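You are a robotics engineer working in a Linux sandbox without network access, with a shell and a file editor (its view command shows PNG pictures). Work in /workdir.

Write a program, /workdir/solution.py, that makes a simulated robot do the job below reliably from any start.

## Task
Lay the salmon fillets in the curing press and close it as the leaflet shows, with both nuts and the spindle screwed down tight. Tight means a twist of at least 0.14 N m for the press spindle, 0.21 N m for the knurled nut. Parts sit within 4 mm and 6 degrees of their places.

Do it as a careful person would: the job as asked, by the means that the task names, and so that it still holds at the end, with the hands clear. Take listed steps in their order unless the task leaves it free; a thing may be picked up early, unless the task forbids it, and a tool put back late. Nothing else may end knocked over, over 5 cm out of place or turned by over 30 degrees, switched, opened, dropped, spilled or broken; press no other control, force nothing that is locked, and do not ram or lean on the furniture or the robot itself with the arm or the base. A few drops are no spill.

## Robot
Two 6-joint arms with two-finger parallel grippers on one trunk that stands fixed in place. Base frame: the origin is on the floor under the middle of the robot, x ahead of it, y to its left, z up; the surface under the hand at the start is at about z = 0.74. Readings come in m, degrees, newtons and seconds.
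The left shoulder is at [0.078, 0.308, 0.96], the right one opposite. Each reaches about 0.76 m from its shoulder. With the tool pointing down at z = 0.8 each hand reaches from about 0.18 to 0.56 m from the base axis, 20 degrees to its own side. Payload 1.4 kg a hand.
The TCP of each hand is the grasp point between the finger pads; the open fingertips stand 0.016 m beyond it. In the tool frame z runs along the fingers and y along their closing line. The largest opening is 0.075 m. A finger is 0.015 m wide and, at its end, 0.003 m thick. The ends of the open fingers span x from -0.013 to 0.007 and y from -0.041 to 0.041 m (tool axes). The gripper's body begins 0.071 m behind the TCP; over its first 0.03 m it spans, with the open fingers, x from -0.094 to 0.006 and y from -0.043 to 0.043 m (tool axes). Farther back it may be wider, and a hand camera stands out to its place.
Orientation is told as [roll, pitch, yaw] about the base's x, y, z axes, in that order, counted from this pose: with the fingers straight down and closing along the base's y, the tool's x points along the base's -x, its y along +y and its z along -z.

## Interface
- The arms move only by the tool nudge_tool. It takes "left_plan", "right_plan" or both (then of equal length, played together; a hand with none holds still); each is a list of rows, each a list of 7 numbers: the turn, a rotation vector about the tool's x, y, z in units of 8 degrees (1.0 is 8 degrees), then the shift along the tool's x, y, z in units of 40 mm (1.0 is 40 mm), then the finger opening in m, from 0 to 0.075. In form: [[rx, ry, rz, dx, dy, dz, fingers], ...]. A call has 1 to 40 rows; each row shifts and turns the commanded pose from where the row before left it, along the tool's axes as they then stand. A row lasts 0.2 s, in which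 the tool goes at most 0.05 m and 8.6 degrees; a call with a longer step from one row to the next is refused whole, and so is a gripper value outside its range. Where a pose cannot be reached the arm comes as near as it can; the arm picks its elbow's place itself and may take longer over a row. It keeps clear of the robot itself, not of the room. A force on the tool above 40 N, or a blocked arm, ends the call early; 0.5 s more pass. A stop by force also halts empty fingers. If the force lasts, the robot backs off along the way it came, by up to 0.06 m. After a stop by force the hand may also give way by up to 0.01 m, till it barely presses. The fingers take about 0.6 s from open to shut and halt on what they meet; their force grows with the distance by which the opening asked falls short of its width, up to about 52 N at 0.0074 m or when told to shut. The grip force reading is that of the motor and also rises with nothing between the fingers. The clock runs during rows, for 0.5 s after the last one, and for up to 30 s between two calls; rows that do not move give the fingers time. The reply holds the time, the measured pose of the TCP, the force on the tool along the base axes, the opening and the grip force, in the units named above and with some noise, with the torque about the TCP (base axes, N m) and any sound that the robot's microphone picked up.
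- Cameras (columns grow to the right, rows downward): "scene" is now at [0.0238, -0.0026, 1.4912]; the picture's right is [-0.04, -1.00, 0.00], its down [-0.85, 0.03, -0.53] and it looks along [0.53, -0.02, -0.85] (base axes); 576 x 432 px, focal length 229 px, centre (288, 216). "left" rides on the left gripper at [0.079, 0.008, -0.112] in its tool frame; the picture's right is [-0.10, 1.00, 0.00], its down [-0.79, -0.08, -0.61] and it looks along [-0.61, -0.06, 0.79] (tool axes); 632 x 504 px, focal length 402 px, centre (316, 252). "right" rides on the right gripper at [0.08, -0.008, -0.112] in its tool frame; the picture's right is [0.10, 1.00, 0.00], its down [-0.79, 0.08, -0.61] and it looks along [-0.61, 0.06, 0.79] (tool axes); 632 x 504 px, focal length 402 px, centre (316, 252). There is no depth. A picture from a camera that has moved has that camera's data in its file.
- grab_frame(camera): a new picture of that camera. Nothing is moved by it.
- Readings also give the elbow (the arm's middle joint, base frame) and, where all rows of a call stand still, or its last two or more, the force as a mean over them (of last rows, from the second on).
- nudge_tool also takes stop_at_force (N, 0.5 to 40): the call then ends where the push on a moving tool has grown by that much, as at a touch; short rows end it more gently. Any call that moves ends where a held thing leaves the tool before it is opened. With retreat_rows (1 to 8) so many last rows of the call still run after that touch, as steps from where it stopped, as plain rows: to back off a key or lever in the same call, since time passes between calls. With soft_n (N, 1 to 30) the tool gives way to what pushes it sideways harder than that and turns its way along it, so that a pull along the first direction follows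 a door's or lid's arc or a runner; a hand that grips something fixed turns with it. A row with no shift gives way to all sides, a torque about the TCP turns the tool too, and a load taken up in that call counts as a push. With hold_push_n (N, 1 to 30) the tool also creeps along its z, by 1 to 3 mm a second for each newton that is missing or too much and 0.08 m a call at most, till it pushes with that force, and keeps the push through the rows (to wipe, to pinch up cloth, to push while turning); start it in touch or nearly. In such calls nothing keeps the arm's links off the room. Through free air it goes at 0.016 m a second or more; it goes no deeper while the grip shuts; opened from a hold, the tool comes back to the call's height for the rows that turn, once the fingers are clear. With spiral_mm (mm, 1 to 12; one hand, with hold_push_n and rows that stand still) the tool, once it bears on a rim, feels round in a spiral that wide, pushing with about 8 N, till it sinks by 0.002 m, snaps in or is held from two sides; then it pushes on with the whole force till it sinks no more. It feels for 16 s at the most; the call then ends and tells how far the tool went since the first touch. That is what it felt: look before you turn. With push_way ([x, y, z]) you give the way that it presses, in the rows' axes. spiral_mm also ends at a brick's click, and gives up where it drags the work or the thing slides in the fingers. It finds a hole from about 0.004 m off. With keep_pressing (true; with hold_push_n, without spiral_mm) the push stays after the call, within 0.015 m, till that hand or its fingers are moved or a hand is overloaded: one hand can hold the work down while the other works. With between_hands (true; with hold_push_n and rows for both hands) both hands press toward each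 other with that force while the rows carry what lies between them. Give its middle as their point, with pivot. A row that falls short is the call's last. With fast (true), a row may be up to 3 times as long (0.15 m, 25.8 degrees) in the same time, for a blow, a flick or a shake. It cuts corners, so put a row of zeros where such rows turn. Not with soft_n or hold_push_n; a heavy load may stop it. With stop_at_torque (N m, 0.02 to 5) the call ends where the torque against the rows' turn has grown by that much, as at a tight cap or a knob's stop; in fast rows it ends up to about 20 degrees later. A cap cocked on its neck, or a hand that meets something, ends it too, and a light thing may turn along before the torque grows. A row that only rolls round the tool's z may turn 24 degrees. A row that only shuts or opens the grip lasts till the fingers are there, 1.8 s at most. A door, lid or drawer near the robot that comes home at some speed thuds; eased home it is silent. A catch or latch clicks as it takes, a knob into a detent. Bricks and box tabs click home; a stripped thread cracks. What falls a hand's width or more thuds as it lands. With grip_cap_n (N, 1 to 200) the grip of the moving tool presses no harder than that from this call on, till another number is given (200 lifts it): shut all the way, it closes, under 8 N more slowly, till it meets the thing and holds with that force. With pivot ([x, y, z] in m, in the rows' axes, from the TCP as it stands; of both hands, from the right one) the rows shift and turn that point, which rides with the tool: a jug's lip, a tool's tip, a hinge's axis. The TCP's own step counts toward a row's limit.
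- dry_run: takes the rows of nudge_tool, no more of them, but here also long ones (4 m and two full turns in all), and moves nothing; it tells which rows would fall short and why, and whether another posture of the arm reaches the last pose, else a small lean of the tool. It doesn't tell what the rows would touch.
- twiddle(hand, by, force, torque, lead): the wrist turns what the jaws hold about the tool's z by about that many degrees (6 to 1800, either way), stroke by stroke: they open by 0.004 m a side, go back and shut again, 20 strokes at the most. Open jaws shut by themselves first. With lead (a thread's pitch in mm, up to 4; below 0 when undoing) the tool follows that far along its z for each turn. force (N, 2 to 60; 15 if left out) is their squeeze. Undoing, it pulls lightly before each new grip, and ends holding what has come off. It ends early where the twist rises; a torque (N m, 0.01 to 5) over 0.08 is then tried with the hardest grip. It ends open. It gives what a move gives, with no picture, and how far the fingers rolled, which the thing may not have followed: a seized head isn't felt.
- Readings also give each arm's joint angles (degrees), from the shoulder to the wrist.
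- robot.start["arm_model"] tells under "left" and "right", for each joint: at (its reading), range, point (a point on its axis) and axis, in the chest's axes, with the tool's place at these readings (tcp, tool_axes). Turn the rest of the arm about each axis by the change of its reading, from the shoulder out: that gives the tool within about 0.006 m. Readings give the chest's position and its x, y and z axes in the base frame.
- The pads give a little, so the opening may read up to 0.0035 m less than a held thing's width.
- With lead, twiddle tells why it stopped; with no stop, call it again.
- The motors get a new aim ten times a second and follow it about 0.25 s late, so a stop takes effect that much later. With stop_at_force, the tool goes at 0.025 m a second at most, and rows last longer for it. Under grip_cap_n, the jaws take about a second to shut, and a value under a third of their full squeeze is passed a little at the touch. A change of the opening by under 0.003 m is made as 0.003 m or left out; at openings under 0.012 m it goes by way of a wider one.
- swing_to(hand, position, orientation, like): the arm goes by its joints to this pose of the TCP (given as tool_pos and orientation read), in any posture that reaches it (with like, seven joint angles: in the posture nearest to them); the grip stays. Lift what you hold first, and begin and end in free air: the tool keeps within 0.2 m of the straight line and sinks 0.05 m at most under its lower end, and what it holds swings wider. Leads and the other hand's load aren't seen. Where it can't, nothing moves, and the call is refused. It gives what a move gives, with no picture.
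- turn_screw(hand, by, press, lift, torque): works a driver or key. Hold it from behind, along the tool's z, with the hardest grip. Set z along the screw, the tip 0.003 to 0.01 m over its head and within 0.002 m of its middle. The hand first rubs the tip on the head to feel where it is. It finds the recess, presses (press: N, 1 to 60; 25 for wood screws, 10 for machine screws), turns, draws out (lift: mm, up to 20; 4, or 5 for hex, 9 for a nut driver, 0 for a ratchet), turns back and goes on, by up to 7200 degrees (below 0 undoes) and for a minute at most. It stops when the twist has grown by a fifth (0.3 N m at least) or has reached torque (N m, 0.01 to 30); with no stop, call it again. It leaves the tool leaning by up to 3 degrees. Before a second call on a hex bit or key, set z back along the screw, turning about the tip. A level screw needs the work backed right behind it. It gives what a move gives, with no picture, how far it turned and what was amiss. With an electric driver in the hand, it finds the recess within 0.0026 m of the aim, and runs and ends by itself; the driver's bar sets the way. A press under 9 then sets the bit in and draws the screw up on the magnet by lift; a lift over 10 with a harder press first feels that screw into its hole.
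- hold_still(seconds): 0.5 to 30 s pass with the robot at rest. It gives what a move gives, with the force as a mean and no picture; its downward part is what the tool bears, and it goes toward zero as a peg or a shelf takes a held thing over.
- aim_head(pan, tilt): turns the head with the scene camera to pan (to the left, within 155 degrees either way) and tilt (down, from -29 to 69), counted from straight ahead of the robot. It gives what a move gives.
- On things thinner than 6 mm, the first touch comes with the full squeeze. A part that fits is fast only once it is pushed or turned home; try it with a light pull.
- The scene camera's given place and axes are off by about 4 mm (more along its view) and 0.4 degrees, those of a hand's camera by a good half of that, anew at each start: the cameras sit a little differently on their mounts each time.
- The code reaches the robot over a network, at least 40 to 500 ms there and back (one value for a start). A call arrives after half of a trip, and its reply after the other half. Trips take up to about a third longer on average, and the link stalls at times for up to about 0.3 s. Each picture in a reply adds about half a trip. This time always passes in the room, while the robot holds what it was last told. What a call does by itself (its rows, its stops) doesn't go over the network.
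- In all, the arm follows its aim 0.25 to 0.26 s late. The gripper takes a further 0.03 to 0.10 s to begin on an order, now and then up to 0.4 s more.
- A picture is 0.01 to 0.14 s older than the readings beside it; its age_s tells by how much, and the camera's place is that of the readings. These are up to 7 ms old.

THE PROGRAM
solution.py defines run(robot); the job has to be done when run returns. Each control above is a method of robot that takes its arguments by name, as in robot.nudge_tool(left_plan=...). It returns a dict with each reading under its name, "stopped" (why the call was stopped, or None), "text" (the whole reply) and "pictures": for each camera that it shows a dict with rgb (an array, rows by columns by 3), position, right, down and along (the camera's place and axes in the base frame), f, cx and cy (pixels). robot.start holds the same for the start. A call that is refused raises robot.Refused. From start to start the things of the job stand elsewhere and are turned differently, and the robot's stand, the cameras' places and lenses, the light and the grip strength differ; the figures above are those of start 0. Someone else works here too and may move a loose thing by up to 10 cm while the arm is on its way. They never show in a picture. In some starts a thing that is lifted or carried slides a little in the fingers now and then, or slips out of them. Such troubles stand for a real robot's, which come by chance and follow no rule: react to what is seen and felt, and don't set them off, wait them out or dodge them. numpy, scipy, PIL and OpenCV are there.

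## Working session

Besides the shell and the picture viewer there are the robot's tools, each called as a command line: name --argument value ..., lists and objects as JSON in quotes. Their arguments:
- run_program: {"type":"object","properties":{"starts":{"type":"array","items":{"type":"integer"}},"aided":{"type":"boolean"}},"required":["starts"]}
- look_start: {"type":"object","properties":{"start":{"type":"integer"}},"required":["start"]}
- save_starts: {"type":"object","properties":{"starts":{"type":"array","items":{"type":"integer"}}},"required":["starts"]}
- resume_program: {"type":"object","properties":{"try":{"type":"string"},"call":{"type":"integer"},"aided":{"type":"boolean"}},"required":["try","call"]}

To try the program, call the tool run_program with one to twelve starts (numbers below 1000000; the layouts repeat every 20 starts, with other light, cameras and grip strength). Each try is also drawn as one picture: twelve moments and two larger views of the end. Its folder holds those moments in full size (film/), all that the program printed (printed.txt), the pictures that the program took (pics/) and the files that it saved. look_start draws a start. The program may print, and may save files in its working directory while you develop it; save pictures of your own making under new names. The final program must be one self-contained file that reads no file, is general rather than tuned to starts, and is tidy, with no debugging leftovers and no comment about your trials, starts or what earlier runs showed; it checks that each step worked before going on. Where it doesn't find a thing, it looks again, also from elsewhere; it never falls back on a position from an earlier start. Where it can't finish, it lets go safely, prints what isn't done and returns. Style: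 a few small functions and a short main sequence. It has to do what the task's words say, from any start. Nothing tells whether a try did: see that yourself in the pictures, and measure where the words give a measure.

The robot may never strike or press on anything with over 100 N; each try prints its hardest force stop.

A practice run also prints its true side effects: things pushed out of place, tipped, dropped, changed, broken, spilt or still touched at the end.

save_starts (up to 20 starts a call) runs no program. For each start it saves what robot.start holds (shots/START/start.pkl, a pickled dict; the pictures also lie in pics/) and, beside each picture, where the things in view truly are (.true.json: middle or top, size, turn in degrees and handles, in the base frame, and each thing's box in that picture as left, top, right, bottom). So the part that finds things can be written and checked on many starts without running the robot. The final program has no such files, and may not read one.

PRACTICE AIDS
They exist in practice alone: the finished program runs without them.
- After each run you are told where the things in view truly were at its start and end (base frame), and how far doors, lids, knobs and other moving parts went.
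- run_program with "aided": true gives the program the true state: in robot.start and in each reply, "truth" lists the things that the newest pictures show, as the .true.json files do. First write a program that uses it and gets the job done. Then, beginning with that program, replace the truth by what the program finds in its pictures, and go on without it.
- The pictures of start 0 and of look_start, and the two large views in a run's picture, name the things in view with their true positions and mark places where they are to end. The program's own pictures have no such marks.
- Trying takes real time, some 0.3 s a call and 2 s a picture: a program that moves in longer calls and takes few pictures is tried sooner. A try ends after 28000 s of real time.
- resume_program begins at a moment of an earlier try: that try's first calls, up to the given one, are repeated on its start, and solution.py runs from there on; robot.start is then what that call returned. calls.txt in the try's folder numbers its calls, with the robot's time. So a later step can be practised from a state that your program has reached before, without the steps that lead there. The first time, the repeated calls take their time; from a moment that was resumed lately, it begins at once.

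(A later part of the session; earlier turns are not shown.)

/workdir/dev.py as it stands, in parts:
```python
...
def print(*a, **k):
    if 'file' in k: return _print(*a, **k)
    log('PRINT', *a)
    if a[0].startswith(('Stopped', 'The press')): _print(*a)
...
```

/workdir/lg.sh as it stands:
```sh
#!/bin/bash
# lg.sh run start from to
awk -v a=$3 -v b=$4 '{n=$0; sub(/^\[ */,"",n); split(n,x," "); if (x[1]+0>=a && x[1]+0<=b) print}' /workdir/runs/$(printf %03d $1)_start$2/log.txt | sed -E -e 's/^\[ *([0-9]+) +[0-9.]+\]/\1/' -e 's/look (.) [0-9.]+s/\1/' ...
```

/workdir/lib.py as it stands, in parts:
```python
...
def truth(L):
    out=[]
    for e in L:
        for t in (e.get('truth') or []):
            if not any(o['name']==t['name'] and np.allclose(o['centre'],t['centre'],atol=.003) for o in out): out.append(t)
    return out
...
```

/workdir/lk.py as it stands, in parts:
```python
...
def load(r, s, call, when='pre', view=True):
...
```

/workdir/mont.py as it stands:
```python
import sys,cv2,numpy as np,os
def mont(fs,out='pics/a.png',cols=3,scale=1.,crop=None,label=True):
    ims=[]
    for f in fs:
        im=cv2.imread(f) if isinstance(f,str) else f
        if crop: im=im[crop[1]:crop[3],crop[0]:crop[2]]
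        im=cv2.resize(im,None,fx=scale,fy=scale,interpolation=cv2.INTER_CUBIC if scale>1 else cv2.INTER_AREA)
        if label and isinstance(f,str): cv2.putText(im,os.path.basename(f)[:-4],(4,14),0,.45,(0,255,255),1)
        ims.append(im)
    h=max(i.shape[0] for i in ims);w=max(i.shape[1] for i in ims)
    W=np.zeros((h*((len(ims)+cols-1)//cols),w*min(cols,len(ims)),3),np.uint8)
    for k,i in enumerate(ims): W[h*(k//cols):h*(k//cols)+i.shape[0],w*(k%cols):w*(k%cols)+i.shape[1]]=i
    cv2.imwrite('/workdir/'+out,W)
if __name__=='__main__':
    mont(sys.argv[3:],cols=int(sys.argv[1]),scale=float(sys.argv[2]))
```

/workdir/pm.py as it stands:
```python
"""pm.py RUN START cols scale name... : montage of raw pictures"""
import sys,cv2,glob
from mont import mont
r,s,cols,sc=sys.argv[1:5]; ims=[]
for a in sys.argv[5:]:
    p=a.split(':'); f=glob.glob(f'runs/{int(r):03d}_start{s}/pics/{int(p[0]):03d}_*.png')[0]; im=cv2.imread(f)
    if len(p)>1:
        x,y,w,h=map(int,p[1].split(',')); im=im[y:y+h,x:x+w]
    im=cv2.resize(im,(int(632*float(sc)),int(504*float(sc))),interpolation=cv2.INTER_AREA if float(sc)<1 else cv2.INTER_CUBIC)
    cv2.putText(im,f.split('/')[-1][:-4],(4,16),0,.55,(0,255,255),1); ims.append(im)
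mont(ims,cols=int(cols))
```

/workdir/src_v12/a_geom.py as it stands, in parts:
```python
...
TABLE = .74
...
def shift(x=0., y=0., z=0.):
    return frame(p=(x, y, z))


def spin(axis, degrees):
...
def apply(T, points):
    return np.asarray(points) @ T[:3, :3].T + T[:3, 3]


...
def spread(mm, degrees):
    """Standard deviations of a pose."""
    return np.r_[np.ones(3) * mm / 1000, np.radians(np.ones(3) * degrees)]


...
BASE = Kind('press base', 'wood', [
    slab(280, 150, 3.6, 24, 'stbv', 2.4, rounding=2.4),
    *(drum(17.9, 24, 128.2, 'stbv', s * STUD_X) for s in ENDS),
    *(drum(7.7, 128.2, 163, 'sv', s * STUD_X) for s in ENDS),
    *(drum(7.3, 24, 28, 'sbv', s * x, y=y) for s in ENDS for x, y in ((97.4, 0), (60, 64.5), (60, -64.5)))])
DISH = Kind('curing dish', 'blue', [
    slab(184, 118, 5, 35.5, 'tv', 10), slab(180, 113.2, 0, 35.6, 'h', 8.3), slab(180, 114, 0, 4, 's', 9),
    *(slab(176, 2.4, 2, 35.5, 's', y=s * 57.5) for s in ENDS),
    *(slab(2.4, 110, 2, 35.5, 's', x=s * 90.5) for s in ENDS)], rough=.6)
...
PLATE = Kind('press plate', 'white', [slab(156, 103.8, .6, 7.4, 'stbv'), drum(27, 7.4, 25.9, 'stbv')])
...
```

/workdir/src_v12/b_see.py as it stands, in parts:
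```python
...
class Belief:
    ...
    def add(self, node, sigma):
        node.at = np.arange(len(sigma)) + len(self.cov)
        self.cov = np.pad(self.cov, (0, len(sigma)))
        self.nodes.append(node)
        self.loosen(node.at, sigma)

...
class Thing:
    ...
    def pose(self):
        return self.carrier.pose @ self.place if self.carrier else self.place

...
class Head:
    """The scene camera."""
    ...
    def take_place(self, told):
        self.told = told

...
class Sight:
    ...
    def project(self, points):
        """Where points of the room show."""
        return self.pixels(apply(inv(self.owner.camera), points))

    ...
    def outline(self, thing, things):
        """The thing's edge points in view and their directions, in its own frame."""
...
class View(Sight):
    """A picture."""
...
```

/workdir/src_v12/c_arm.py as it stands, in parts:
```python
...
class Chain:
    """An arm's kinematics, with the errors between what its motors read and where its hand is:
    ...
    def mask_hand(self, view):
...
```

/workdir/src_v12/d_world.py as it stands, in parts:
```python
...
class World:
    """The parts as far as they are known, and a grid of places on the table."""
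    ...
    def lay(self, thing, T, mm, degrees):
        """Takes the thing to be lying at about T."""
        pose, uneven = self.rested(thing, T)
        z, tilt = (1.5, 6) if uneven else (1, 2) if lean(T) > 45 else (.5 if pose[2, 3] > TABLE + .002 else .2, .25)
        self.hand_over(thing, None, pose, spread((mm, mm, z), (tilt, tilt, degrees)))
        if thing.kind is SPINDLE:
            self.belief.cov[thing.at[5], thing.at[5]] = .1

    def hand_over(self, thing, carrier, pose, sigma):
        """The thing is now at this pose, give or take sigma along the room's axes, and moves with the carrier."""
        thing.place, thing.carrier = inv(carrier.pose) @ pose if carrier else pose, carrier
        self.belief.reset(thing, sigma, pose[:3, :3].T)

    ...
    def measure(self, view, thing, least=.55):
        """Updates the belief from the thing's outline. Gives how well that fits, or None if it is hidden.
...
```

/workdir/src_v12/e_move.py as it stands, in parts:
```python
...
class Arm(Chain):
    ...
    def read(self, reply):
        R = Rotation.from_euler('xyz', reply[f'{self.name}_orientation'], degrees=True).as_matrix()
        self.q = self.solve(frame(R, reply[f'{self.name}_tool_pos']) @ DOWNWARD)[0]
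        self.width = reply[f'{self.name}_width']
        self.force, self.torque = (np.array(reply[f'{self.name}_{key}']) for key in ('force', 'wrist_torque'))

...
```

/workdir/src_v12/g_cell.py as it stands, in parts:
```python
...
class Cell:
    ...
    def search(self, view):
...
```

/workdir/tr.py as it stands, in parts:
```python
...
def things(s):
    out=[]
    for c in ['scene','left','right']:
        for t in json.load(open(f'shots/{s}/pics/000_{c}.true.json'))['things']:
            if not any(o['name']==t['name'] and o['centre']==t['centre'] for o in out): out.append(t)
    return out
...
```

View /workdir/pics/a.png

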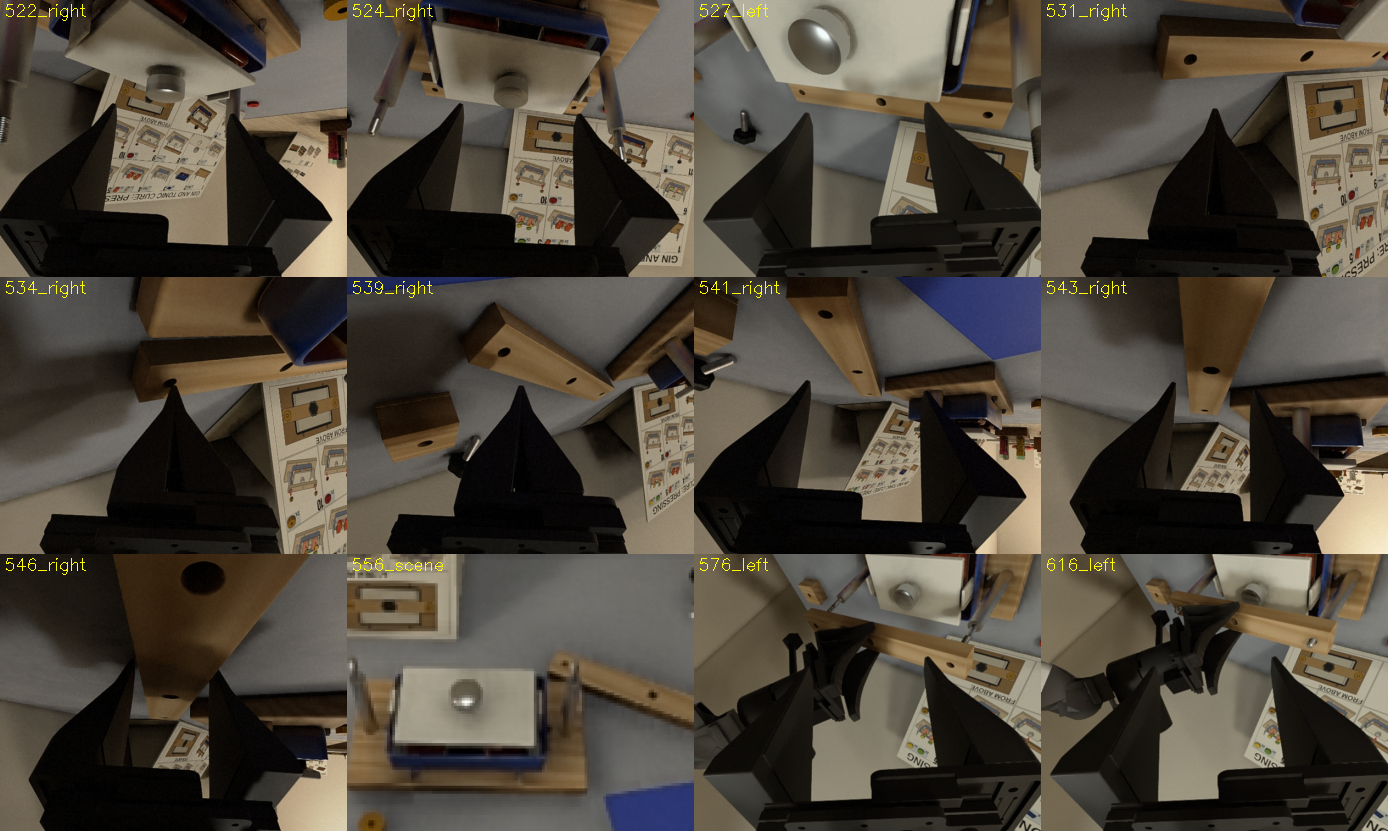

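```bash
cd /workdir && cat > u3.py <<'E'
import sys,json,glob,cv2,numpy as np
src=''.join(open(f).read() for f in sorted(glob.glob('src/*.py'))); exec(src)
np.set_printoptions(precision=1,suppress=True)
def pic(d,n):
    f=glob.glob(f'{d}/pics/{n:03d}_*.png')[0]; p=json.load(open(f[:-3]+'json')); p['rgb']=cv2.imread(f)[...,::-1].copy(); return p,f.split('_')[-1][:-4]
if __name__=='__main__':
  from mont import mont
  d='runs/043_start204'; ims=[]
  for n in map(int,sys.argv[1:]):
    w=World(); Head.SIGMA=spread(8,3); h=Head(w.belief); h.shake=lambda a:0; p,name=pic(d,n); v=View(p,h)
    if name!='scene':
        c=Chain(name,w.belief); c.take_place(h.told); v.owner=c; c.mask_hand(v)
    b=w.add(BASE); w.lay(b,shift(.488,.038,TABLE)@spin('z',-91),2,1); w.things.append(b)
    di=w.add(DISH); w.hand_over(di,b,b.pose@shift(z=.024),spread(.7,.5)); w.things.append(di)
    pl=w.add(PLATE); w.hand_over(pl,b,b.pose@shift(z=.072),spread((7,7,.3),(.3,.3,3))); w.things.append(pl)
    s=[w.measure(v,t,.3) for t in (b,b,di,pl,pl)]
    print(n,name,s,pl.place[:3,3]*1000)
    im=v.rgb[...,::-1].copy()
    for t in w.things:
        for u in v.project(apply(t.pose,v.outline(t,w.things)[0])): cv2.circle(im,tuple(int(a) for a in np.round(u)),1,(0,255,0),-1)
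    ims.append(im)
  mont(ims,cols=3,scale=.7)
E
python3 u3.py 524 556 576 616 620 641 678 714
```

```text
524 right [np.float32(0.6641028), np.float64(0.8316408498241599), np.float32(0.65401787), np.float64(0.683221732668717), np.float64(0.678034188638717)] [-0.3  0.7 71.8]
556 scene [np.float64(0.9610581630888225), np.float64(0.9593849646913106), np.float64(0.9586850731392348), np.float64(0.9194022667800589), np.float64(0.9278953547689025)] [-0.6  0.4 72. ]
576 left [np.float64(0.38122105286078595), np.float64(0.7675809857506247), np.float64(0.6281031434711168), np.float64(0.6839005611893203), np.float64(0.6664996085496159)] [ 1.3  5.4 72. ]
616 left [np.float64(0.3650875099637394), np.float64(0.3827795861496133), np.float64(0.3035062272618348), np.float64(0.5685497536575391), np.float64(0.6404459418784108)] [ 5.7 27.8 72.1]
620 left [np.float64(0.4482837876408015), np.float64(0.4242968569106625), np.float64(0.46541928295588875), np.float32(0.29753932), np.float32(0.29753932)] [ 0. -0. 72.]
641 right [np.float32(0.62809193), np.float64(0.648822047105689), np.float32(0.68331546), np.float64(0.7500923101093192), np.float32(0.76980054)] [-0.   0.3 72. ]
678 right [np.float64(0.6388591728185847), np.float64(0.6561857403853678), np.float64(0.7563511021225195), np.float64(0.7889787538778512), np.float32(0.790362)] [-0.1  0.4 72.1]
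714 left [np.float32(0.28073058), np.float32(0.28073058), None, np.float64(0.884355344912525), np.float64(0.6635264738712299)] [ 4.9 -7.5 72. ]
```

```bash
cd /workdir && python3 u3.py 713 726 754 771 777 792 827 835 855 870 880 883 2>&1 | sed -E 's/np.float(32|64)\(([0-9.]{4})[0-9]*\)/\2/g'
```

```text
713 right [0.45, 0.54, 0.58, 0.48, 0.50] [-0.3 -8.2 72.1]
726 right [0.57, 0.63, 0.69, 0.53, 0.53] [-5.5  1.  72. ]
754 right [0.36, 0.37, None, 0.51, 0.57] [ 6.3 -1.2 72. ]
771 right [0.33, 0.28, None, 0.51, 0.56] [ 4.5  1.5 72. ]
777 right [0.82, 0.78, 0.76, None, None] [ 0. -0. 72.]
792 right [0.30, 0.33, 0.71, 0.41, 0.43] [-1.7 -1.  71.9]
827 right [0.40, 0.45, 0.45, 0.65, 0.95] [ 17.1 -31.7  72. ]
835 right [0.44, 0.50, 0.83, 0.30, 0.34] [-7.5  0.1 72. ]
855 right [0.48, 0.44, 0.58, 0.40, 0.44] [ 9.1 -4.6 72. ]
870 right [0.51, 0.56, 0.66, 0.47, 0.49] [ 5.6 -0.2 72. ]
880 right [0.30, 0.30, 0.63, 0.25, 0.25] [ 0. -0. 72.]
883 right [0.40, 0.44, 0.47, 0.50, 0.52] [17.  -1.3 71.9]
```

View /workdir/pics/a.png

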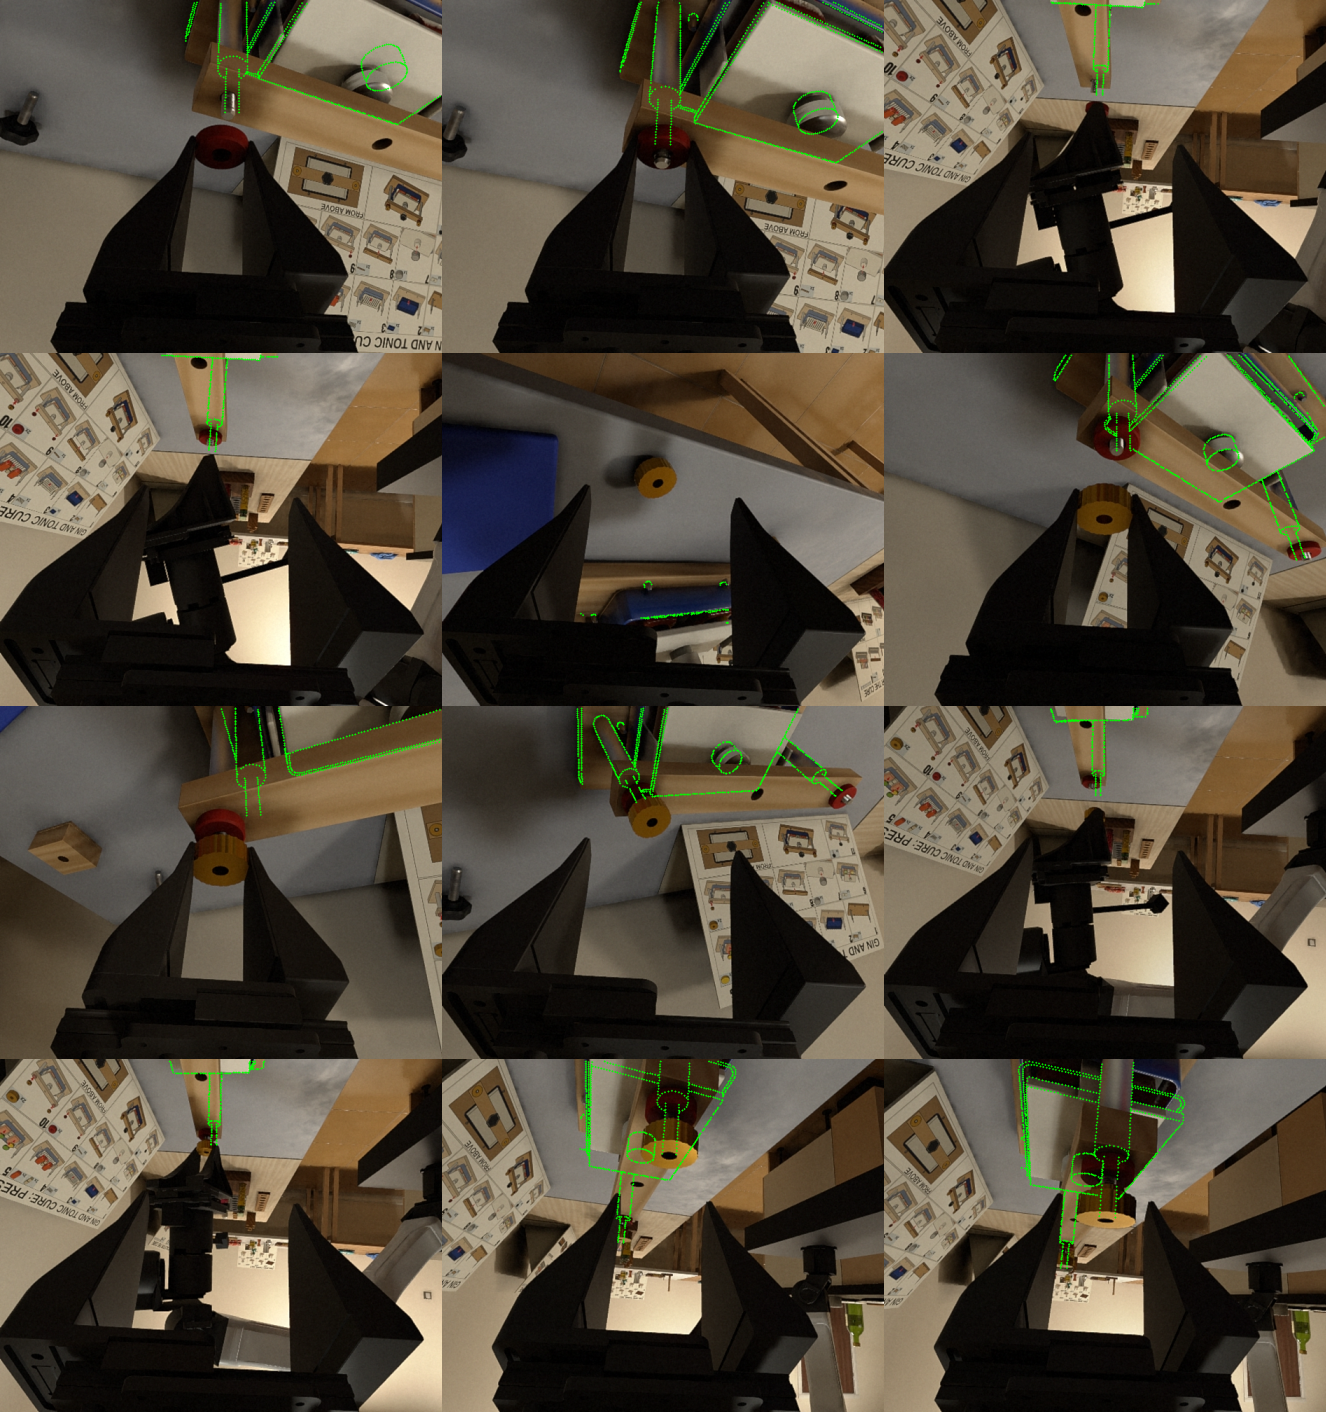

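```bash
cd /workdir && python3 pm.py 43 204 6 .36 $(for n in 886 892 900 907 915 921 927 934 941 947 953 962 972 981 989 999 1008 1028; do echo $n:170,0,300,240; done); cp pics/a.png pics/b.png; ls runs/043_start204/film
```

```text
00_0s.png
01_51s.png
02_122s.png
03_199s.png
04_318s.png
05_492s.png
06_750s.png
07_923s.png
08_1093s.png
09_1350s.png
10_1760s.png
11_2066s.png
```

View /workdir/pics/b.png

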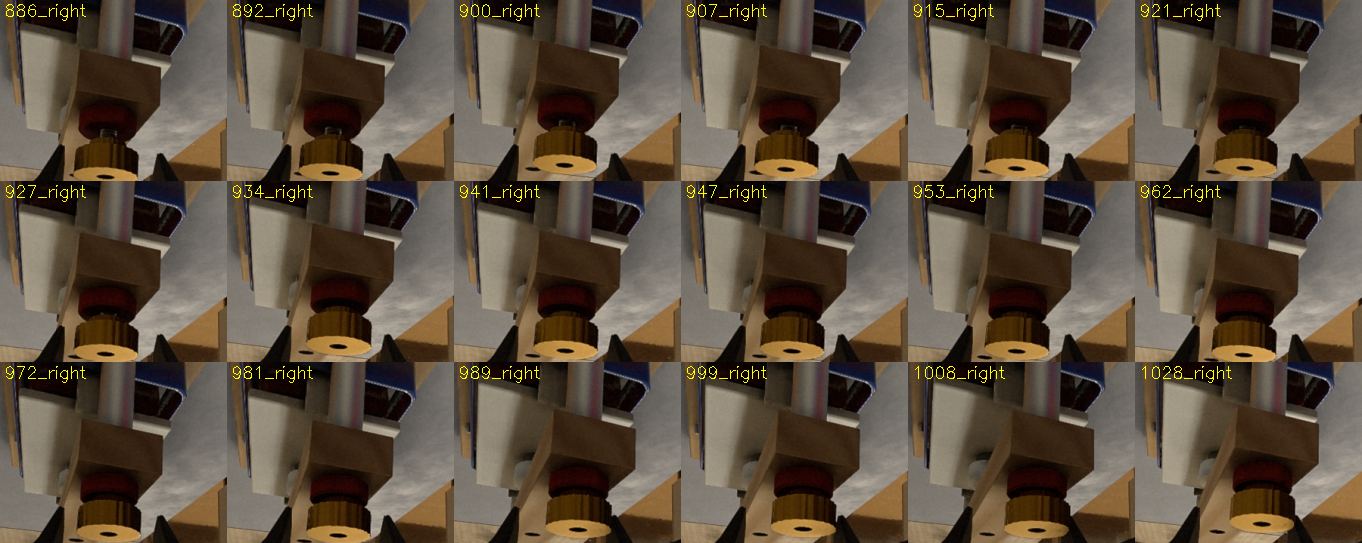

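```bash
cd /workdir && cat > u4.py <<'E'
import sys,glob,pickle,numpy as np,re
def recs(d):
    with open(d+'/truth.pkl','rb') as f:
        while True:
            try: yield pickle.load(f)
            except EOFError: return
if __name__=='__main__':
 for r in sys.argv[1:]:
  for d in sorted(glob.glob(f'runs/{int(r):03d}_start*')):
    log=open(d+'/log.txt',errors='ignore').read(); tight=[int(m) for m in re.findall(r'\[ *(\d+) +[\d.]+\] SNAP tight',log)]
    last=None; out=[]
    for c,st,T,rd in recs(d):
        b=[t for t in T if t[0]=='press base']
        if not b: continue
        now=np.r_[np.array(b[0][1])*1000,b[0][2],b[0][3]]
        if last is not None and (now[4]>=2 or abs(now-last)[:4].max()>=3): out.append(f"{c}{'NnS-'[sum(c>t for t in tight)]}:{st[-4][:4] if st[-2]=='follow' else st[-3][:4]} {np.hypot(*(now-last)[:2]):.0f}mm y{now[3]-last[3]:.0f} t{now[4]:.0f}")
        last=now
    print(d[5:],'; '.join(out))
E
python3 u4.py 42; ./lg.sh 42 144 1195 1250 | grep -v "BASE MOVED" | cut -c1-140
```

```text
042_start140 
042_start141 
042_start142 1054n:swin 7mm y-3 t0; 1057n:swin 5mm y3 t0
042_start143 1148N:swin 4mm y-2 t0
042_start144 1089N:swin 3mm y-2 t0
042_start146 
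042_start148 735N:swin 3mm y1 t0; 790N:swin 3mm y2 t0
042_start149 
042_start151 
042_start152 721N:swin 4mm y-1 t0; 728N:swin 3mm y1 t0
042_start156 
042_start159 
1196 trim [1.6 1.5 0.4]2.3 -> [-0.3 0.7 -0.5]0.9 2 calls
1198 swing 10 -28 at [2.9 -0.4 0.8] az -0.3 F [7.1 0.1 2.2] Mz -0.064 (-0.06) w27.3 
1199 swing -28 -67 at [15.9 0.3 1.9] az 1.2 F [7.7 0.3 0.8] Mz 0.158 (0.19) w22.6 
1200 ! nudge_tool stopped in row 3 (left hand): the held thing left the tool; the commanded pose is now the measured one
1200 swing -67 -105 at [18.6 14.8 2.2] az 30.7 F [-4 2.4 -1.1] Mz 0.013 (-0.06) w1.2 
1204 l w43.7 nut 0.96 off [0.6 0.9 -6.5] turn 0.4 lean 0.8
1205 trim [4.3 4.3 -0.1]6.3 -> [-0.1 -1.3 -0.3]1.9 1 calls
1207 swing 10 -28 at [2.8 -0.2 0.3] az 0.2 F [5.9 -0.6 3.6] Mz -0.044 (-0.04) w27.7 
1208 swing -28 -67 at [15.5 0.7 -0.6] az 1.5 F [1.7 2.7 1.3] Mz 0.243 (0.22) w22.6 
1209 ! nudge_tool stopped in row 4 (left hand): the held thing left the tool; the commanded pose is now the measured one
1209 swing -67 -105 at [20.8 9.8 2.3] az 29.7 F [1.6 0 1.3] Mz -0.053 (-0.05) w2.0 
1213 l w43.7 nut 0.91 off [0.6 0.9 -6.6] turn -0.2 lean 0.8
1214 trim [5.7 0.6 -0.7]6.3 -> [-1 0.4 -0.6]1.7 1 calls
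1216 swing 10 -28 at [-7.3 1.4 0.2] az 0.6 F [-4.1 -1.8 -0.4] Mz 0.084 (0.10) w27.3 
1217 ! nudge_tool stopped in row 9 (left hand): the held thing left the tool; the commanded pose is now the measured one
1217 swing -28 -67 at [-25.2 0.6 2.5] az -0.7 F [0.1 -0.3 1.8] Mz 0.028 (0.02) w0.0 
1221 l w44.5 nut 0.92 off [0.6 0.9 -6.6] turn -0.1 lean 0.7
1223 swing 10 -28 at [2.5 -0.1 -1.5] az -0.0 F [-8.1 5 -0.1] Mz 0.025 (0.02) w27.7 
1224 ! nudge_tool stopped in row 9 (left hand): the held thing left the tool; the commanded pose is now the measured one
1224 swing -28 -67 at [23.8 2.8 0.8] az 0.4 F [0.3 1.2 -0.8] Mz 0.019 (0.00) w0.0 
1228 l w43.7 nut 0.94 off [0.6 1 -6.5] turn 0.2 lean 0.7
1229 trim [2.5 2.6 -0.1]3.8 -> [-1.5 -0.5 -0.1]1.6 1 calls
1231 swing 10 -28 at [2.7 -0.1 -0.7] az -0.3 F [-8.3 4.4 -6.6] Mz -0.032 (-0.04) w27.7 
1232 ! nudge_tool stopped in row 9 (left hand): the held thing left the tool; the commanded pose is now the measured one
1232 swing -28 -67 at [23.6 2.4 1.3] az 0.2 F [0.9 0.4 1.7] Mz -0.001 (0.00) w0.0 
1236 l w43.7 nut 0.95 off [0.6 0.9 -6.5] turn -0.0 lean 0.7
1238 trim [3.3 1.9 0.9]3.9 -> [0.1 0.2 0.8]0.6 2 calls
1240 swing 10 -28 at [1.6 0.3 -1.4] az 0.9 F [-7.2 3.1 -9 ] Mz 0.169 (0.17) w28.1 
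1241 ! nudge_tool stopped in row 9 (left hand): the held thing left the tool; the commanded pose is now the measured one
1241 swing -28 -67 at [22.6 2.9 1.2] az 0.4 F [2.6 0.6 0.6] Mz -0.014 (0.00) w0.0 
1245 l w43.7 nut 0.95 off [0.5 1 -6.5] turn -0.5 lean 0.6
1246 trim [1.9 2.7 0.8]3.5 -> [-1.5 -0.8 -1.3]1.9 1 calls
1248 swing 10 -28 at [-1 0.4 1.1] az 2.2 F [-8.1 2.5 0.7] Mz 0.340 (0.36) w28.9 
1249 swing -28 -67 at [0.1 0.4 0.1] az 3.4 F [4.8 -1.2 7.2] Mz 0.613 (0.61) w28.9 
```

```bash
cd /workdir && cat > u5.py <<'E'
"""u5.py RUN [n]: the last strokes of each screw: Mz(cNm)/lateral mm/width drop"""
import sys,glob,re,numpy as np
for d in sorted(glob.glob(f'runs/{int(sys.argv[1]):03d}_start*')):
    strokes=[]; prev=None; k=0
    for l in open(d+'/log.txt',errors='ignore'):
        if 'SWEEP' in l: strokes=[]; sw=l.split('SWEEP')[1].split(); prev=None
        m=re.search(r'swing (\S+) (\S+) at \[([^\]]*)\] az (\S+) .* Mz (\S+) .* w(\S+)',l)
        if m:
            if m[1]!=prev: strokes.append([])
            prev=m[2]; at=[float(x) for x in m[3].split()]; r=np.hypot(*at[:2])
            strokes[-1].append(f'{float(m[5])*100:.0f}'+(f'/{r:.0f}mm' if r>3.5 else '')+(f'/w{float(m[6]):.0f}' if float(m[6])<27.5 else ''))
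        if 'SNAP tight' in l:
            print(d[-3:],'NnS'[k%3],sw[0][0],'t'+sw[-1],len(strokes),' | '.join(' '.join(s) for s in strokes[-int((sys.argv+[4])[2]):])); k+=1
E
python3 u5.py 42
```

```text
140 N r t30 12 8/w27 | 13 12 9 15 11 | 7/w27 9/w27 12/w27 29/w27 49 | 38
140 n l t10 20 19 3/23mm/w0 | 24 -0/23mm/w0 | 62 | 66/6mm
140 S l t40 16 2 | 26 | 50 | 51/4mm
141 N r t20 12 6/w27 | 8 10 7 11 12 | 5/w27 9/w27 6/w27 17/w27 41 | 34 51
141 n l t0 9 6/w27 | 7/w27 | 7/w27 7/w27 36/w27 8/7mm 21/5mm 46 | 54/4mm/w27
141 S l t20 14 12 | 33 | 53 | 52
142 N r t10 13 1 0/23mm/w0 | 4 -1/23mm/w0 | 14 0/23mm/w0 | 11 39/8mm
142 n l t60 17 11/w27 7/w27 14/w27 12/6mm/w27 | 8/w27 10/w27 14/w27 79/w27 | 44/6mm | 66/5mm
142 S r t30 16 14 | 12 12 10 51 | 42 | 40
143 N r t50 16 8 12 15 14 | 15 13 15 33/w27 | 80 | 78/6mm
143 n l t20 16 -1/4mm/w27 2/24mm/w0 | 4 2/23mm/w0 | 44 | 45
143 S l t40 19 12 8 22 52 | 38 | 40 | 40
144 N r t40 16 9 36/w27 35 34/5mm | -3/4mm 33/5mm -0/13mm/w0 | 32/5mm 49/4mm | 42/13mm/w27
144 n l t10 15 2 2/24mm/w0 | -3 -0/24mm/w0 | 17 -1/23mm/w0 | 34 61
144 S l t30 21 51 | 26/6mm 0/27mm/w14 | 27/6mm -0/29mm/w4 | 38/5mm
146 N r t50 15 10 | 12/w27 12/w27 16/w27 15/w27 | 12 9 20/4mm/w27 64/5mm/w27 | 1 46/4mm
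146 n l t30 13 15 | 13/w27 9/w27 13/w27 13/w27 | 8/w27 9/4mm/w27 12/4mm/w27 55/4mm/w27 | 46/7mm
146 S l t40 19 11 | 21 | 24 57 | 20/5mm 55
148 N r t50 4 12 10 12 12 | 9/w27 10/w27 14/w27 14/w27 | 17 13 53 | 6 32 58
148 n l t10 11 5/w27 | 6/w27 | 6/w27 46 | 39/6mm
148 S l t40 16 11 | 42 | 54 | 52
149 N r t20 12 16/w27 | 9 8 8 12 14 | 12/w27 12/w27 9/w27 37/w27 52 | 28 55/7mm
149 n l t0 10 6/w27 | 9/w27 10/w27 22/w27 33/5mm 43/4mm | 3/w27 12/13mm/w23 -3/22mm/w0 | 19/6mm 34/6mm 50/12mm
149 S l t20 14 14 | 22 47 | 41/6mm | 38/5mm
151 N r t0 9 2/w27 | 4/w27 9/w27 7/w27 8/w27 5/w27 8/w27 | 11/w27 7/w27 52/w27 | 39/5mm
151 n l t40 14 9/w27 13/w27 16/w27 12/w27 | 7/w27 10/w27 9/w27 14/w27 | 11/w27 40/w27 | 52/w27
151 S r t20 14 10 | 20 26 32 | 37 | 35
152 N r t40 3 5 9 12/w27 14/w27 | 28 8 39 | 42/w27
152 n l t20 13 8 | 6 9 8 12 | 17 64/w27 | 61/4mm
152 S l t40 19 16 | 48 | 58/4mm | 65/5mm
156 N r t20 12 8 12 6 9 12 | 13 11 8 13 18 | 62 | 51/4mm/w27
156 n l t10 16 -8/w27 2/23mm/w0 | 0 -4/22mm/w0 | 20 7/16mm/w20 1/22mm/w0 | 46/6mm
156 S l t30 15 10 | 10 28 36 | 43/4mm | 45
159 N r t10 10 8/w27 9/w27 6/w27 9/w27 9/w27 14/w27 | 6/w27 11/w27 11/w27 43/w27 | 27 48/4mm | 35 49/5mm
159 n l t20 17 -2 1/21mm/w0 | 4 4/22mm/w0 | 8 51/8mm | 19 63/8mm
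159 S r t40 18 22/5mm | 36 | 34 | 38
```

```bash
cd /workdir && python3 u5.py 42 30 | grep -E "^(156|159|140|143|144) n|142 N" | sed 's#/w27##g'; grep -a -n "SNAP tight\|SWEEP" runs/042_start156/log.txt | cut -c1-80;
```

```text
140 n l t10 20 8 | 6 | 10 | 9 | 5 | 11 | 7 | 8 10 5 9 8 7 | 23 34 16/15mm/w22 -1/23mm/w0 | 36 -6/23mm/w0 | 27 -4/22mm/w0 | 32 1/22mm/w0 | 25 29 36/8mm 5/21mm/w0 | 0 1/22mm/w0 | -2 2/23mm/w0 | 16 2/23mm/w0 | 19 3/23mm/w0 | 24 -0/23mm/w0 | 62 | 66/6mm
142 N r t10 13 11 | 9 | 7 | 6 | 8 | 11 | 8 | 7 9 9 2 8 8 | 12 11 39 | 1 0/23mm/w0 | 4 -1/23mm/w0 | 14 0/23mm/w0 | 11 39/8mm
143 n l t20 16 10 | 12 | 13 | 11 | 10 | 6 | 5 | 9 | 10 8 8 9 | 9 4 9 12 | 7 7 6 10 | 17 23/5mm 14/15mm/w21 -0/21mm/w0 | -1/4mm 2/24mm/w0 | 4 2/23mm/w0 | 44 | 45
144 n l t10 15 10/7mm | 5/5mm | 2/5mm | 6/5mm | 4/4mm | 2/4mm | 8 10 6 4 6 3/4mm | 8 8 23 37 | -6 16/16mm/w23 1/24mm/w1 | -4 24/16mm/w23 -5/23mm/w2 | 8/7mm 3/25mm/w0 | 2 2/24mm/w0 | -3 -0/24mm/w0 | 17 -1/23mm/w0 | 34 61
156 n l t10 16 7 | 10 | 9 | 12 | 9 | 9 | 2 | 7 6 11 38/4mm | -1 2/23mm/w0 | 7 -0/23mm/w0 | -6 -4/22mm/w0 | -11 -4/23mm/w0 | -8 2/23mm/w0 | 0 -4/22mm/w0 | 20 7/16mm/w20 1/22mm/w0 | 46/6mm
159 n l t20 17 10 | 9 | 13 | 8 | 10 | 14 | 9 | 11 | 8 | 3 8 10 8 4 | 7 7 14 62 | 15 1/22mm/w0 | 3 1/22mm/w0 | -2 1/21mm/w0 | 4 4/22mm/w0 | 8 51/8mm | 19 63/8mm
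534:[824 1440.7] SWEEP right 30 -140 tilt 20
582:[929 1680.0] SNAP tight
584:[929 1680.0] SWEEP left 10 -210 tilt 10
654:[1062 1986.0] SNAP tight
697:[1132 2105.4] SWEEP left -40 -190 tilt 30
739:[1243 2366.6] SNAP tight
```

```bash
cd /workdir && cat ed.py t95.py; python3 t95.py 42 | tail -14; cat mock.py | head -60; cat x14.py
```

```text
def sub(f,a,b,n=1):
    f=f if '/' in f or f.endswith('.py') else [p for p in __import__('glob').glob('/workdir/src/*.py') if p.split('/')[-1].startswith(f)][0]
    s=open(f).read(); assert a in s,(f,a); open(f,'w').write(s.replace(a,b) if n==0 else s.replace(a,b,n))
def span(f,a,b,new):
    f=f if '/' in f or f.endswith('.py') else [p for p in __import__('glob').glob('/workdir/src/*.py') if p.split('/')[-1].startswith(f)][0]
    s=open(f).read(); i=s.index(a); j=s.index(b,i) if b else len(s); open(f,'w').write(s[:i]+new+s[j:])
"""true offset of a part before its release, and what take-back, opening and rise add"""
import sys,glob,re,collections,numpy as np,nud
from audit import SE
D=collections.defaultdict(list)
for r in sys.argv[1:]:
  for d in glob.glob(f'runs/{int(r):03d}_start*'):
    kinds={int(re.match(r'\[ *(\d+)',l)[1]):l.split('TAKE')[1].split()[0] for l in open(d+'/log.txt',errors='ignore') if 'TAKE' in l}
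    S=list(nud.stream(d)); B=None; O=[]
    for c,st,T,R in S:
        B=next((t for t in T if t[0]=='press base'),B); o={}
        if B:
            a=np.radians(B[2]); M=np.array([[np.cos(a),np.sin(a)],[-np.sin(a),np.cos(a)]]); h=min((R[s+'_tool_pos'] for s in('left','right')),key=lambda p:np.linalg.norm(np.subtract(p,B[1])))
            for n,p,y,tl in sorted(T,key=lambda t:-np.linalg.norm(np.subtract(t[1],h))):
                if n in SE: o[n]=min((M@np.subtract(p,B[1])[:2]*1000-s for s in SE[n]),key=np.linalg.norm)
        O.append(o)
    for i,(c,st,T,R) in enumerate(S):
        if 'release' in st and 'jaws' in st and 'put' in st:
            k=kinds[max(x for x in kinds if x<c)]; n=next((n for n in SE if k in n),None); j=i-1-('release' in S[i-1][1]); e=i
            while e+1<len(S) and 'release' in S[e+1][1]: e+=1
            if n and all(n in O[x] for x in(j,i,e)): D[k].append([O[j][n],O[i-1][n]-O[j][n],O[i][n]-O[i-1][n],O[e][n]-O[i][n],O[e][n]])
for k,v in D.items():
    v=np.linalg.norm(v,axis=2); print(k,len(v),'rms before/back/open/rise/end',np.sqrt((v**2).mean(0)).round(1),'max',v.max(0).round(1))
dish 12 rms before/back/open/rise/end [0.9 0.  0.3 0.3 1.1] max [1.4 0.  1.  1.  2.2]
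rack 14 rms before/back/open/rise/end [1.3 0.  0.7 0.7 1.4] max [3.2 0.  1.4 2.  3.2]
fillet 30 rms before/back/open/rise/end [1.6 0.  0.5 0.9 1.8] max [3.8 0.  1.  2.2 3.8]
sachet 14 rms before/back/open/rise/end [2.5 0.  0.3 0.3 2.6] max [7.6 0.  1.  1.  8.1]
cucumb 26 rms before/back/open/rise/end [1.6 0.  0.6 0.  1.6] max [4.  0.  2.2 0.  4. ]
lemon 25 rms before/back/open/rise/end [1.4 0.  1.2 0.  1.6] max [2.2 0.  5.8 0.  5.2]
plate 13 rms before/back/open/rise/end [1.3 0.  0.4 0.  1.4] max [2.2 0.  1.  0.  2.8]
cap 12 rms before/back/open/rise/end [1.8 1.5 1.  0.  1.8] max [3.  4.2 3.6 0.  2.8]
beam 12 rms before/back/open/rise/end [1.1 0.7 0.6 0.3 1.2] max [1.4 1.4 1.  1.  1.4]
"""smoke test: solution.py (dev build) on an ideal robot with blind looks"""
import sys, os, pickle, copyreg, numpy as np
os.makedirs('/tmp/mock_start%s' % sys.argv[1], exist_ok=True)
src = open('/workdir/solution.py').read(); exec(compile(src, 'solution.py', 'exec'))
def kind_named(n): return KINDS[n]
import glob
REC = pickle.load(open(sorted(glob.glob('/workdir/runs/030_start%s/rec/*.pkl' % sys.argv[1]))[10], 'rb'))['post']; S0 = pickle.load(open('/workdir/shots/0/start.pkl', 'rb'))['pictures']
os.chdir('/tmp/mock_start%s' % sys.argv[1]); open('log.txt', 'w')
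class Fake:
    Refused = KeyError
    def __init__(s):
        s.T = {n: hand_pose((.22, .48 * k, 1.03), 48 * k, 10) for n, k in (('left', 1), ('right', -1))}; s.w = dict(left=OPEN, right=OPEN); s.t = 0; s.start = s.reply()
    def reply(s):
        r = dict(time=s.t, stopped=None, text='', pictures={n: dict(S0[n], position=(s.T[n] @ MOUNTS[n])[:3, 3], right=(s.T[n] @ MOUNTS[n])[:3, 0], down=(s.T[n] @ MOUNTS[n])[:3, 1], along=(s.T[n] @ MOUNTS[n])[:3, 2]) for n in s.T})
        r['pictures']['scene'] = S0['scene']
        for n, T in s.T.items():
            r.update({n + '_tool_pos': T[:3, 3], n + '_orientation': Rotation.from_matrix((T @ DOWNWARD)[:3, :3]).as_euler('xyz', degrees=True), n + '_width': s.w[n], n + '_force': [0, 0, 0], n + '_wrist_torque': [0, 0, .3 * (s.t % 100 < 20)]})
        return r
    def nudge_tool(s, **k):
        for n in s.T:
            for row in k.get(n + '_plan', []):
                assert norm(row[:3]) * 8 < 8.6 and norm(row[3:6]) * .04 < .05 and 0 <= row[6] <= .075, row
                s.T[n] = s.T[n] @ twist(np.r_[np.array(row[3:6]) * .04, np.radians(np.array(row[:3]) * 8)]); s.t += .2
                s.w[n] = row[6] or GW[0]
        s.t += .6; return s.reply()
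    def grab_frame(s, camera): return s.reply()
    def hold_still(s, seconds): return s.reply()
def survey(cell):
    for t, (p, _, known) in zip(cell.stock, REC['things']):
        if known: cell.world.lay(t, p, 1, 1); cell.world.things.append(t)
    cell.world.rim = REC['rim']
_survey = survey; Arm.PLAY = Arm.PLAY * 0
World.review = lambda s, view: {t: .9 for t in s.things}
def find(s, view, thing, near=None, least=0): s.things += [thing] * (thing not in s.things); return True
World.find = find
GW = [.03]; _t2, _w2 = take, widest_sweep
def take(cell, thing, grip): GW[0] = grip.width; return _t2(cell, thing, grip)
def widest_sweep(*a): r = _w2(*a); GW[0] = r[0].width; return r
cv2.imwrite = lambda *a: 0
run(Fake())

def settle(cell, task, t):
    """until it lies normally with a placing grip"""
    w = cell.world; TASK[0] = task
    for i in range(14):
        try:
            empty_hands(cell, task)
            if t not in w.things:
                others = [o for o in w.of(t.kind) if not o.carrier]
                for o in others: w.hand_over(o, cell.base, o.pose, spread(1, 1))
                try: t = cell.locate(t.kind, t.pose[:3, 3])
                finally:
                    for o in others: w.lay(o, o.pose, 2, 2)
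            share = inspect(cell, t)
            if t.fallen or share < .8:
                if w.find(cell.last, t, t.pose[:3, 3], share + .06): log('REFOUND'); inspect(cell, t)
            if abs(lean(t.pose) - lean(t.kind.rests[0])) < 20 or lean(t.pose) < 20:
                if choose(w, t, t.pose, placings(w, cell.arms, t, t.pose, task)): log('RESULT ok', short(t), i, verr(cell, t)); return t
            if g := choose(w, t, t.pose, grips(cell.arms, t.kind, t.pose, True)): take(cell, t, g); set_down(cell, g.arm, task)
            else: draw(cell, t)
        except Trouble as e: print(f'{task.kind.name}: {e}')
    empty_hands(cell, task); log('RESULT FAIL', short(t))
def upset(cell, task, t, rest, nxt):
    global way_down, TILTS, grips
    gr = grips
    w = cell.world; wd, tl = way_down, TILTS; fake = types.SimpleNamespace(rests=(rest,), tumbles=(rest @ spin('y', 1),), box=t.kind.box, skin=t.kind.skin)
    def ok(tool, rest=rest):
        T = wd(types.SimpleNamespace(rests=(rest,), tumbles=(), box=t.kind.box, skin=t.kind.skin), rest, tool)[1]; h = hand_spheres(.03); return (apply(T @ tool, h[:, :3])[:, 2] - h[:, 3] - .6 * h[:, 4]).min() > -.002
    try:
        TILTS = tl + (-38, -42, -45, -50); opts = [g for g in grips(cell.arms, t.kind, t.pose, True) if ok(g.tool)]; TILTS = tl
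        if not (g := choose(w, t, t.pose, opts)): log('NO UPSET'); return False
        take(cell, t, g); way_down = lambda kind, pose, tool, *a: (1, *wd(fake, rest, tool)[1:])
        if nxt is not None: grips = lambda *a: [g for g in gr(*a) if ok(g.tool, nxt)]
        set_down(cell, g.arm, task); t.fallen = True; way_down = wd; grips = gr
        with contextlib.suppress(Trouble): inspect(cell, t)
        log('UPSET', short(t), verr(cell, t)); return True
    except Trouble as e: print(f'upset: {e}')
    finally: way_down, TILTS, grips = wd, tl, gr
_sv = Cell.survey
def survey(cell):
    _sv(cell); n = start_no(); w = cell.world
    if n >= 100: return
    gone = []; T = {k.kind: k for st in cell.layers for k in st}
    for kind, ks in ((SPINDLE, (0,)), (NUT, (0, 1)), (CAP, (0, 1)) if n % 3 else (COLLAR, (0,))):
        with contextlib.suppress(Trouble):
            t = settle(cell, T[kind], cell.locate(kind, np.array([.4, 0, 0])))
            if not t: continue
            old = dict(SIDE_SITES); SIDE_SITES[CAP] = old[CAP] + sites(37, 11, 25, [(-4, 0)], (0, 180), 1); SIDE_SITES[NUT] = old[NUT] + sites(30, 8, 22, [(-5, 0)], (0, 180), 1)
            for k in ks:
                if not upset(cell, T[kind], t, kind.tumbles[k], kind.tumbles[1] if k < ks[-1] else None): break
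            SIDE_SITES.update(old); empty_hands(cell, T[kind]); gone.append(t)
    for t in gone: w.forget(t)
    cell.search(cell.overview()); log('RESULT upsets done', [t in w.things for t in gone])
Cell.survey = survey
```

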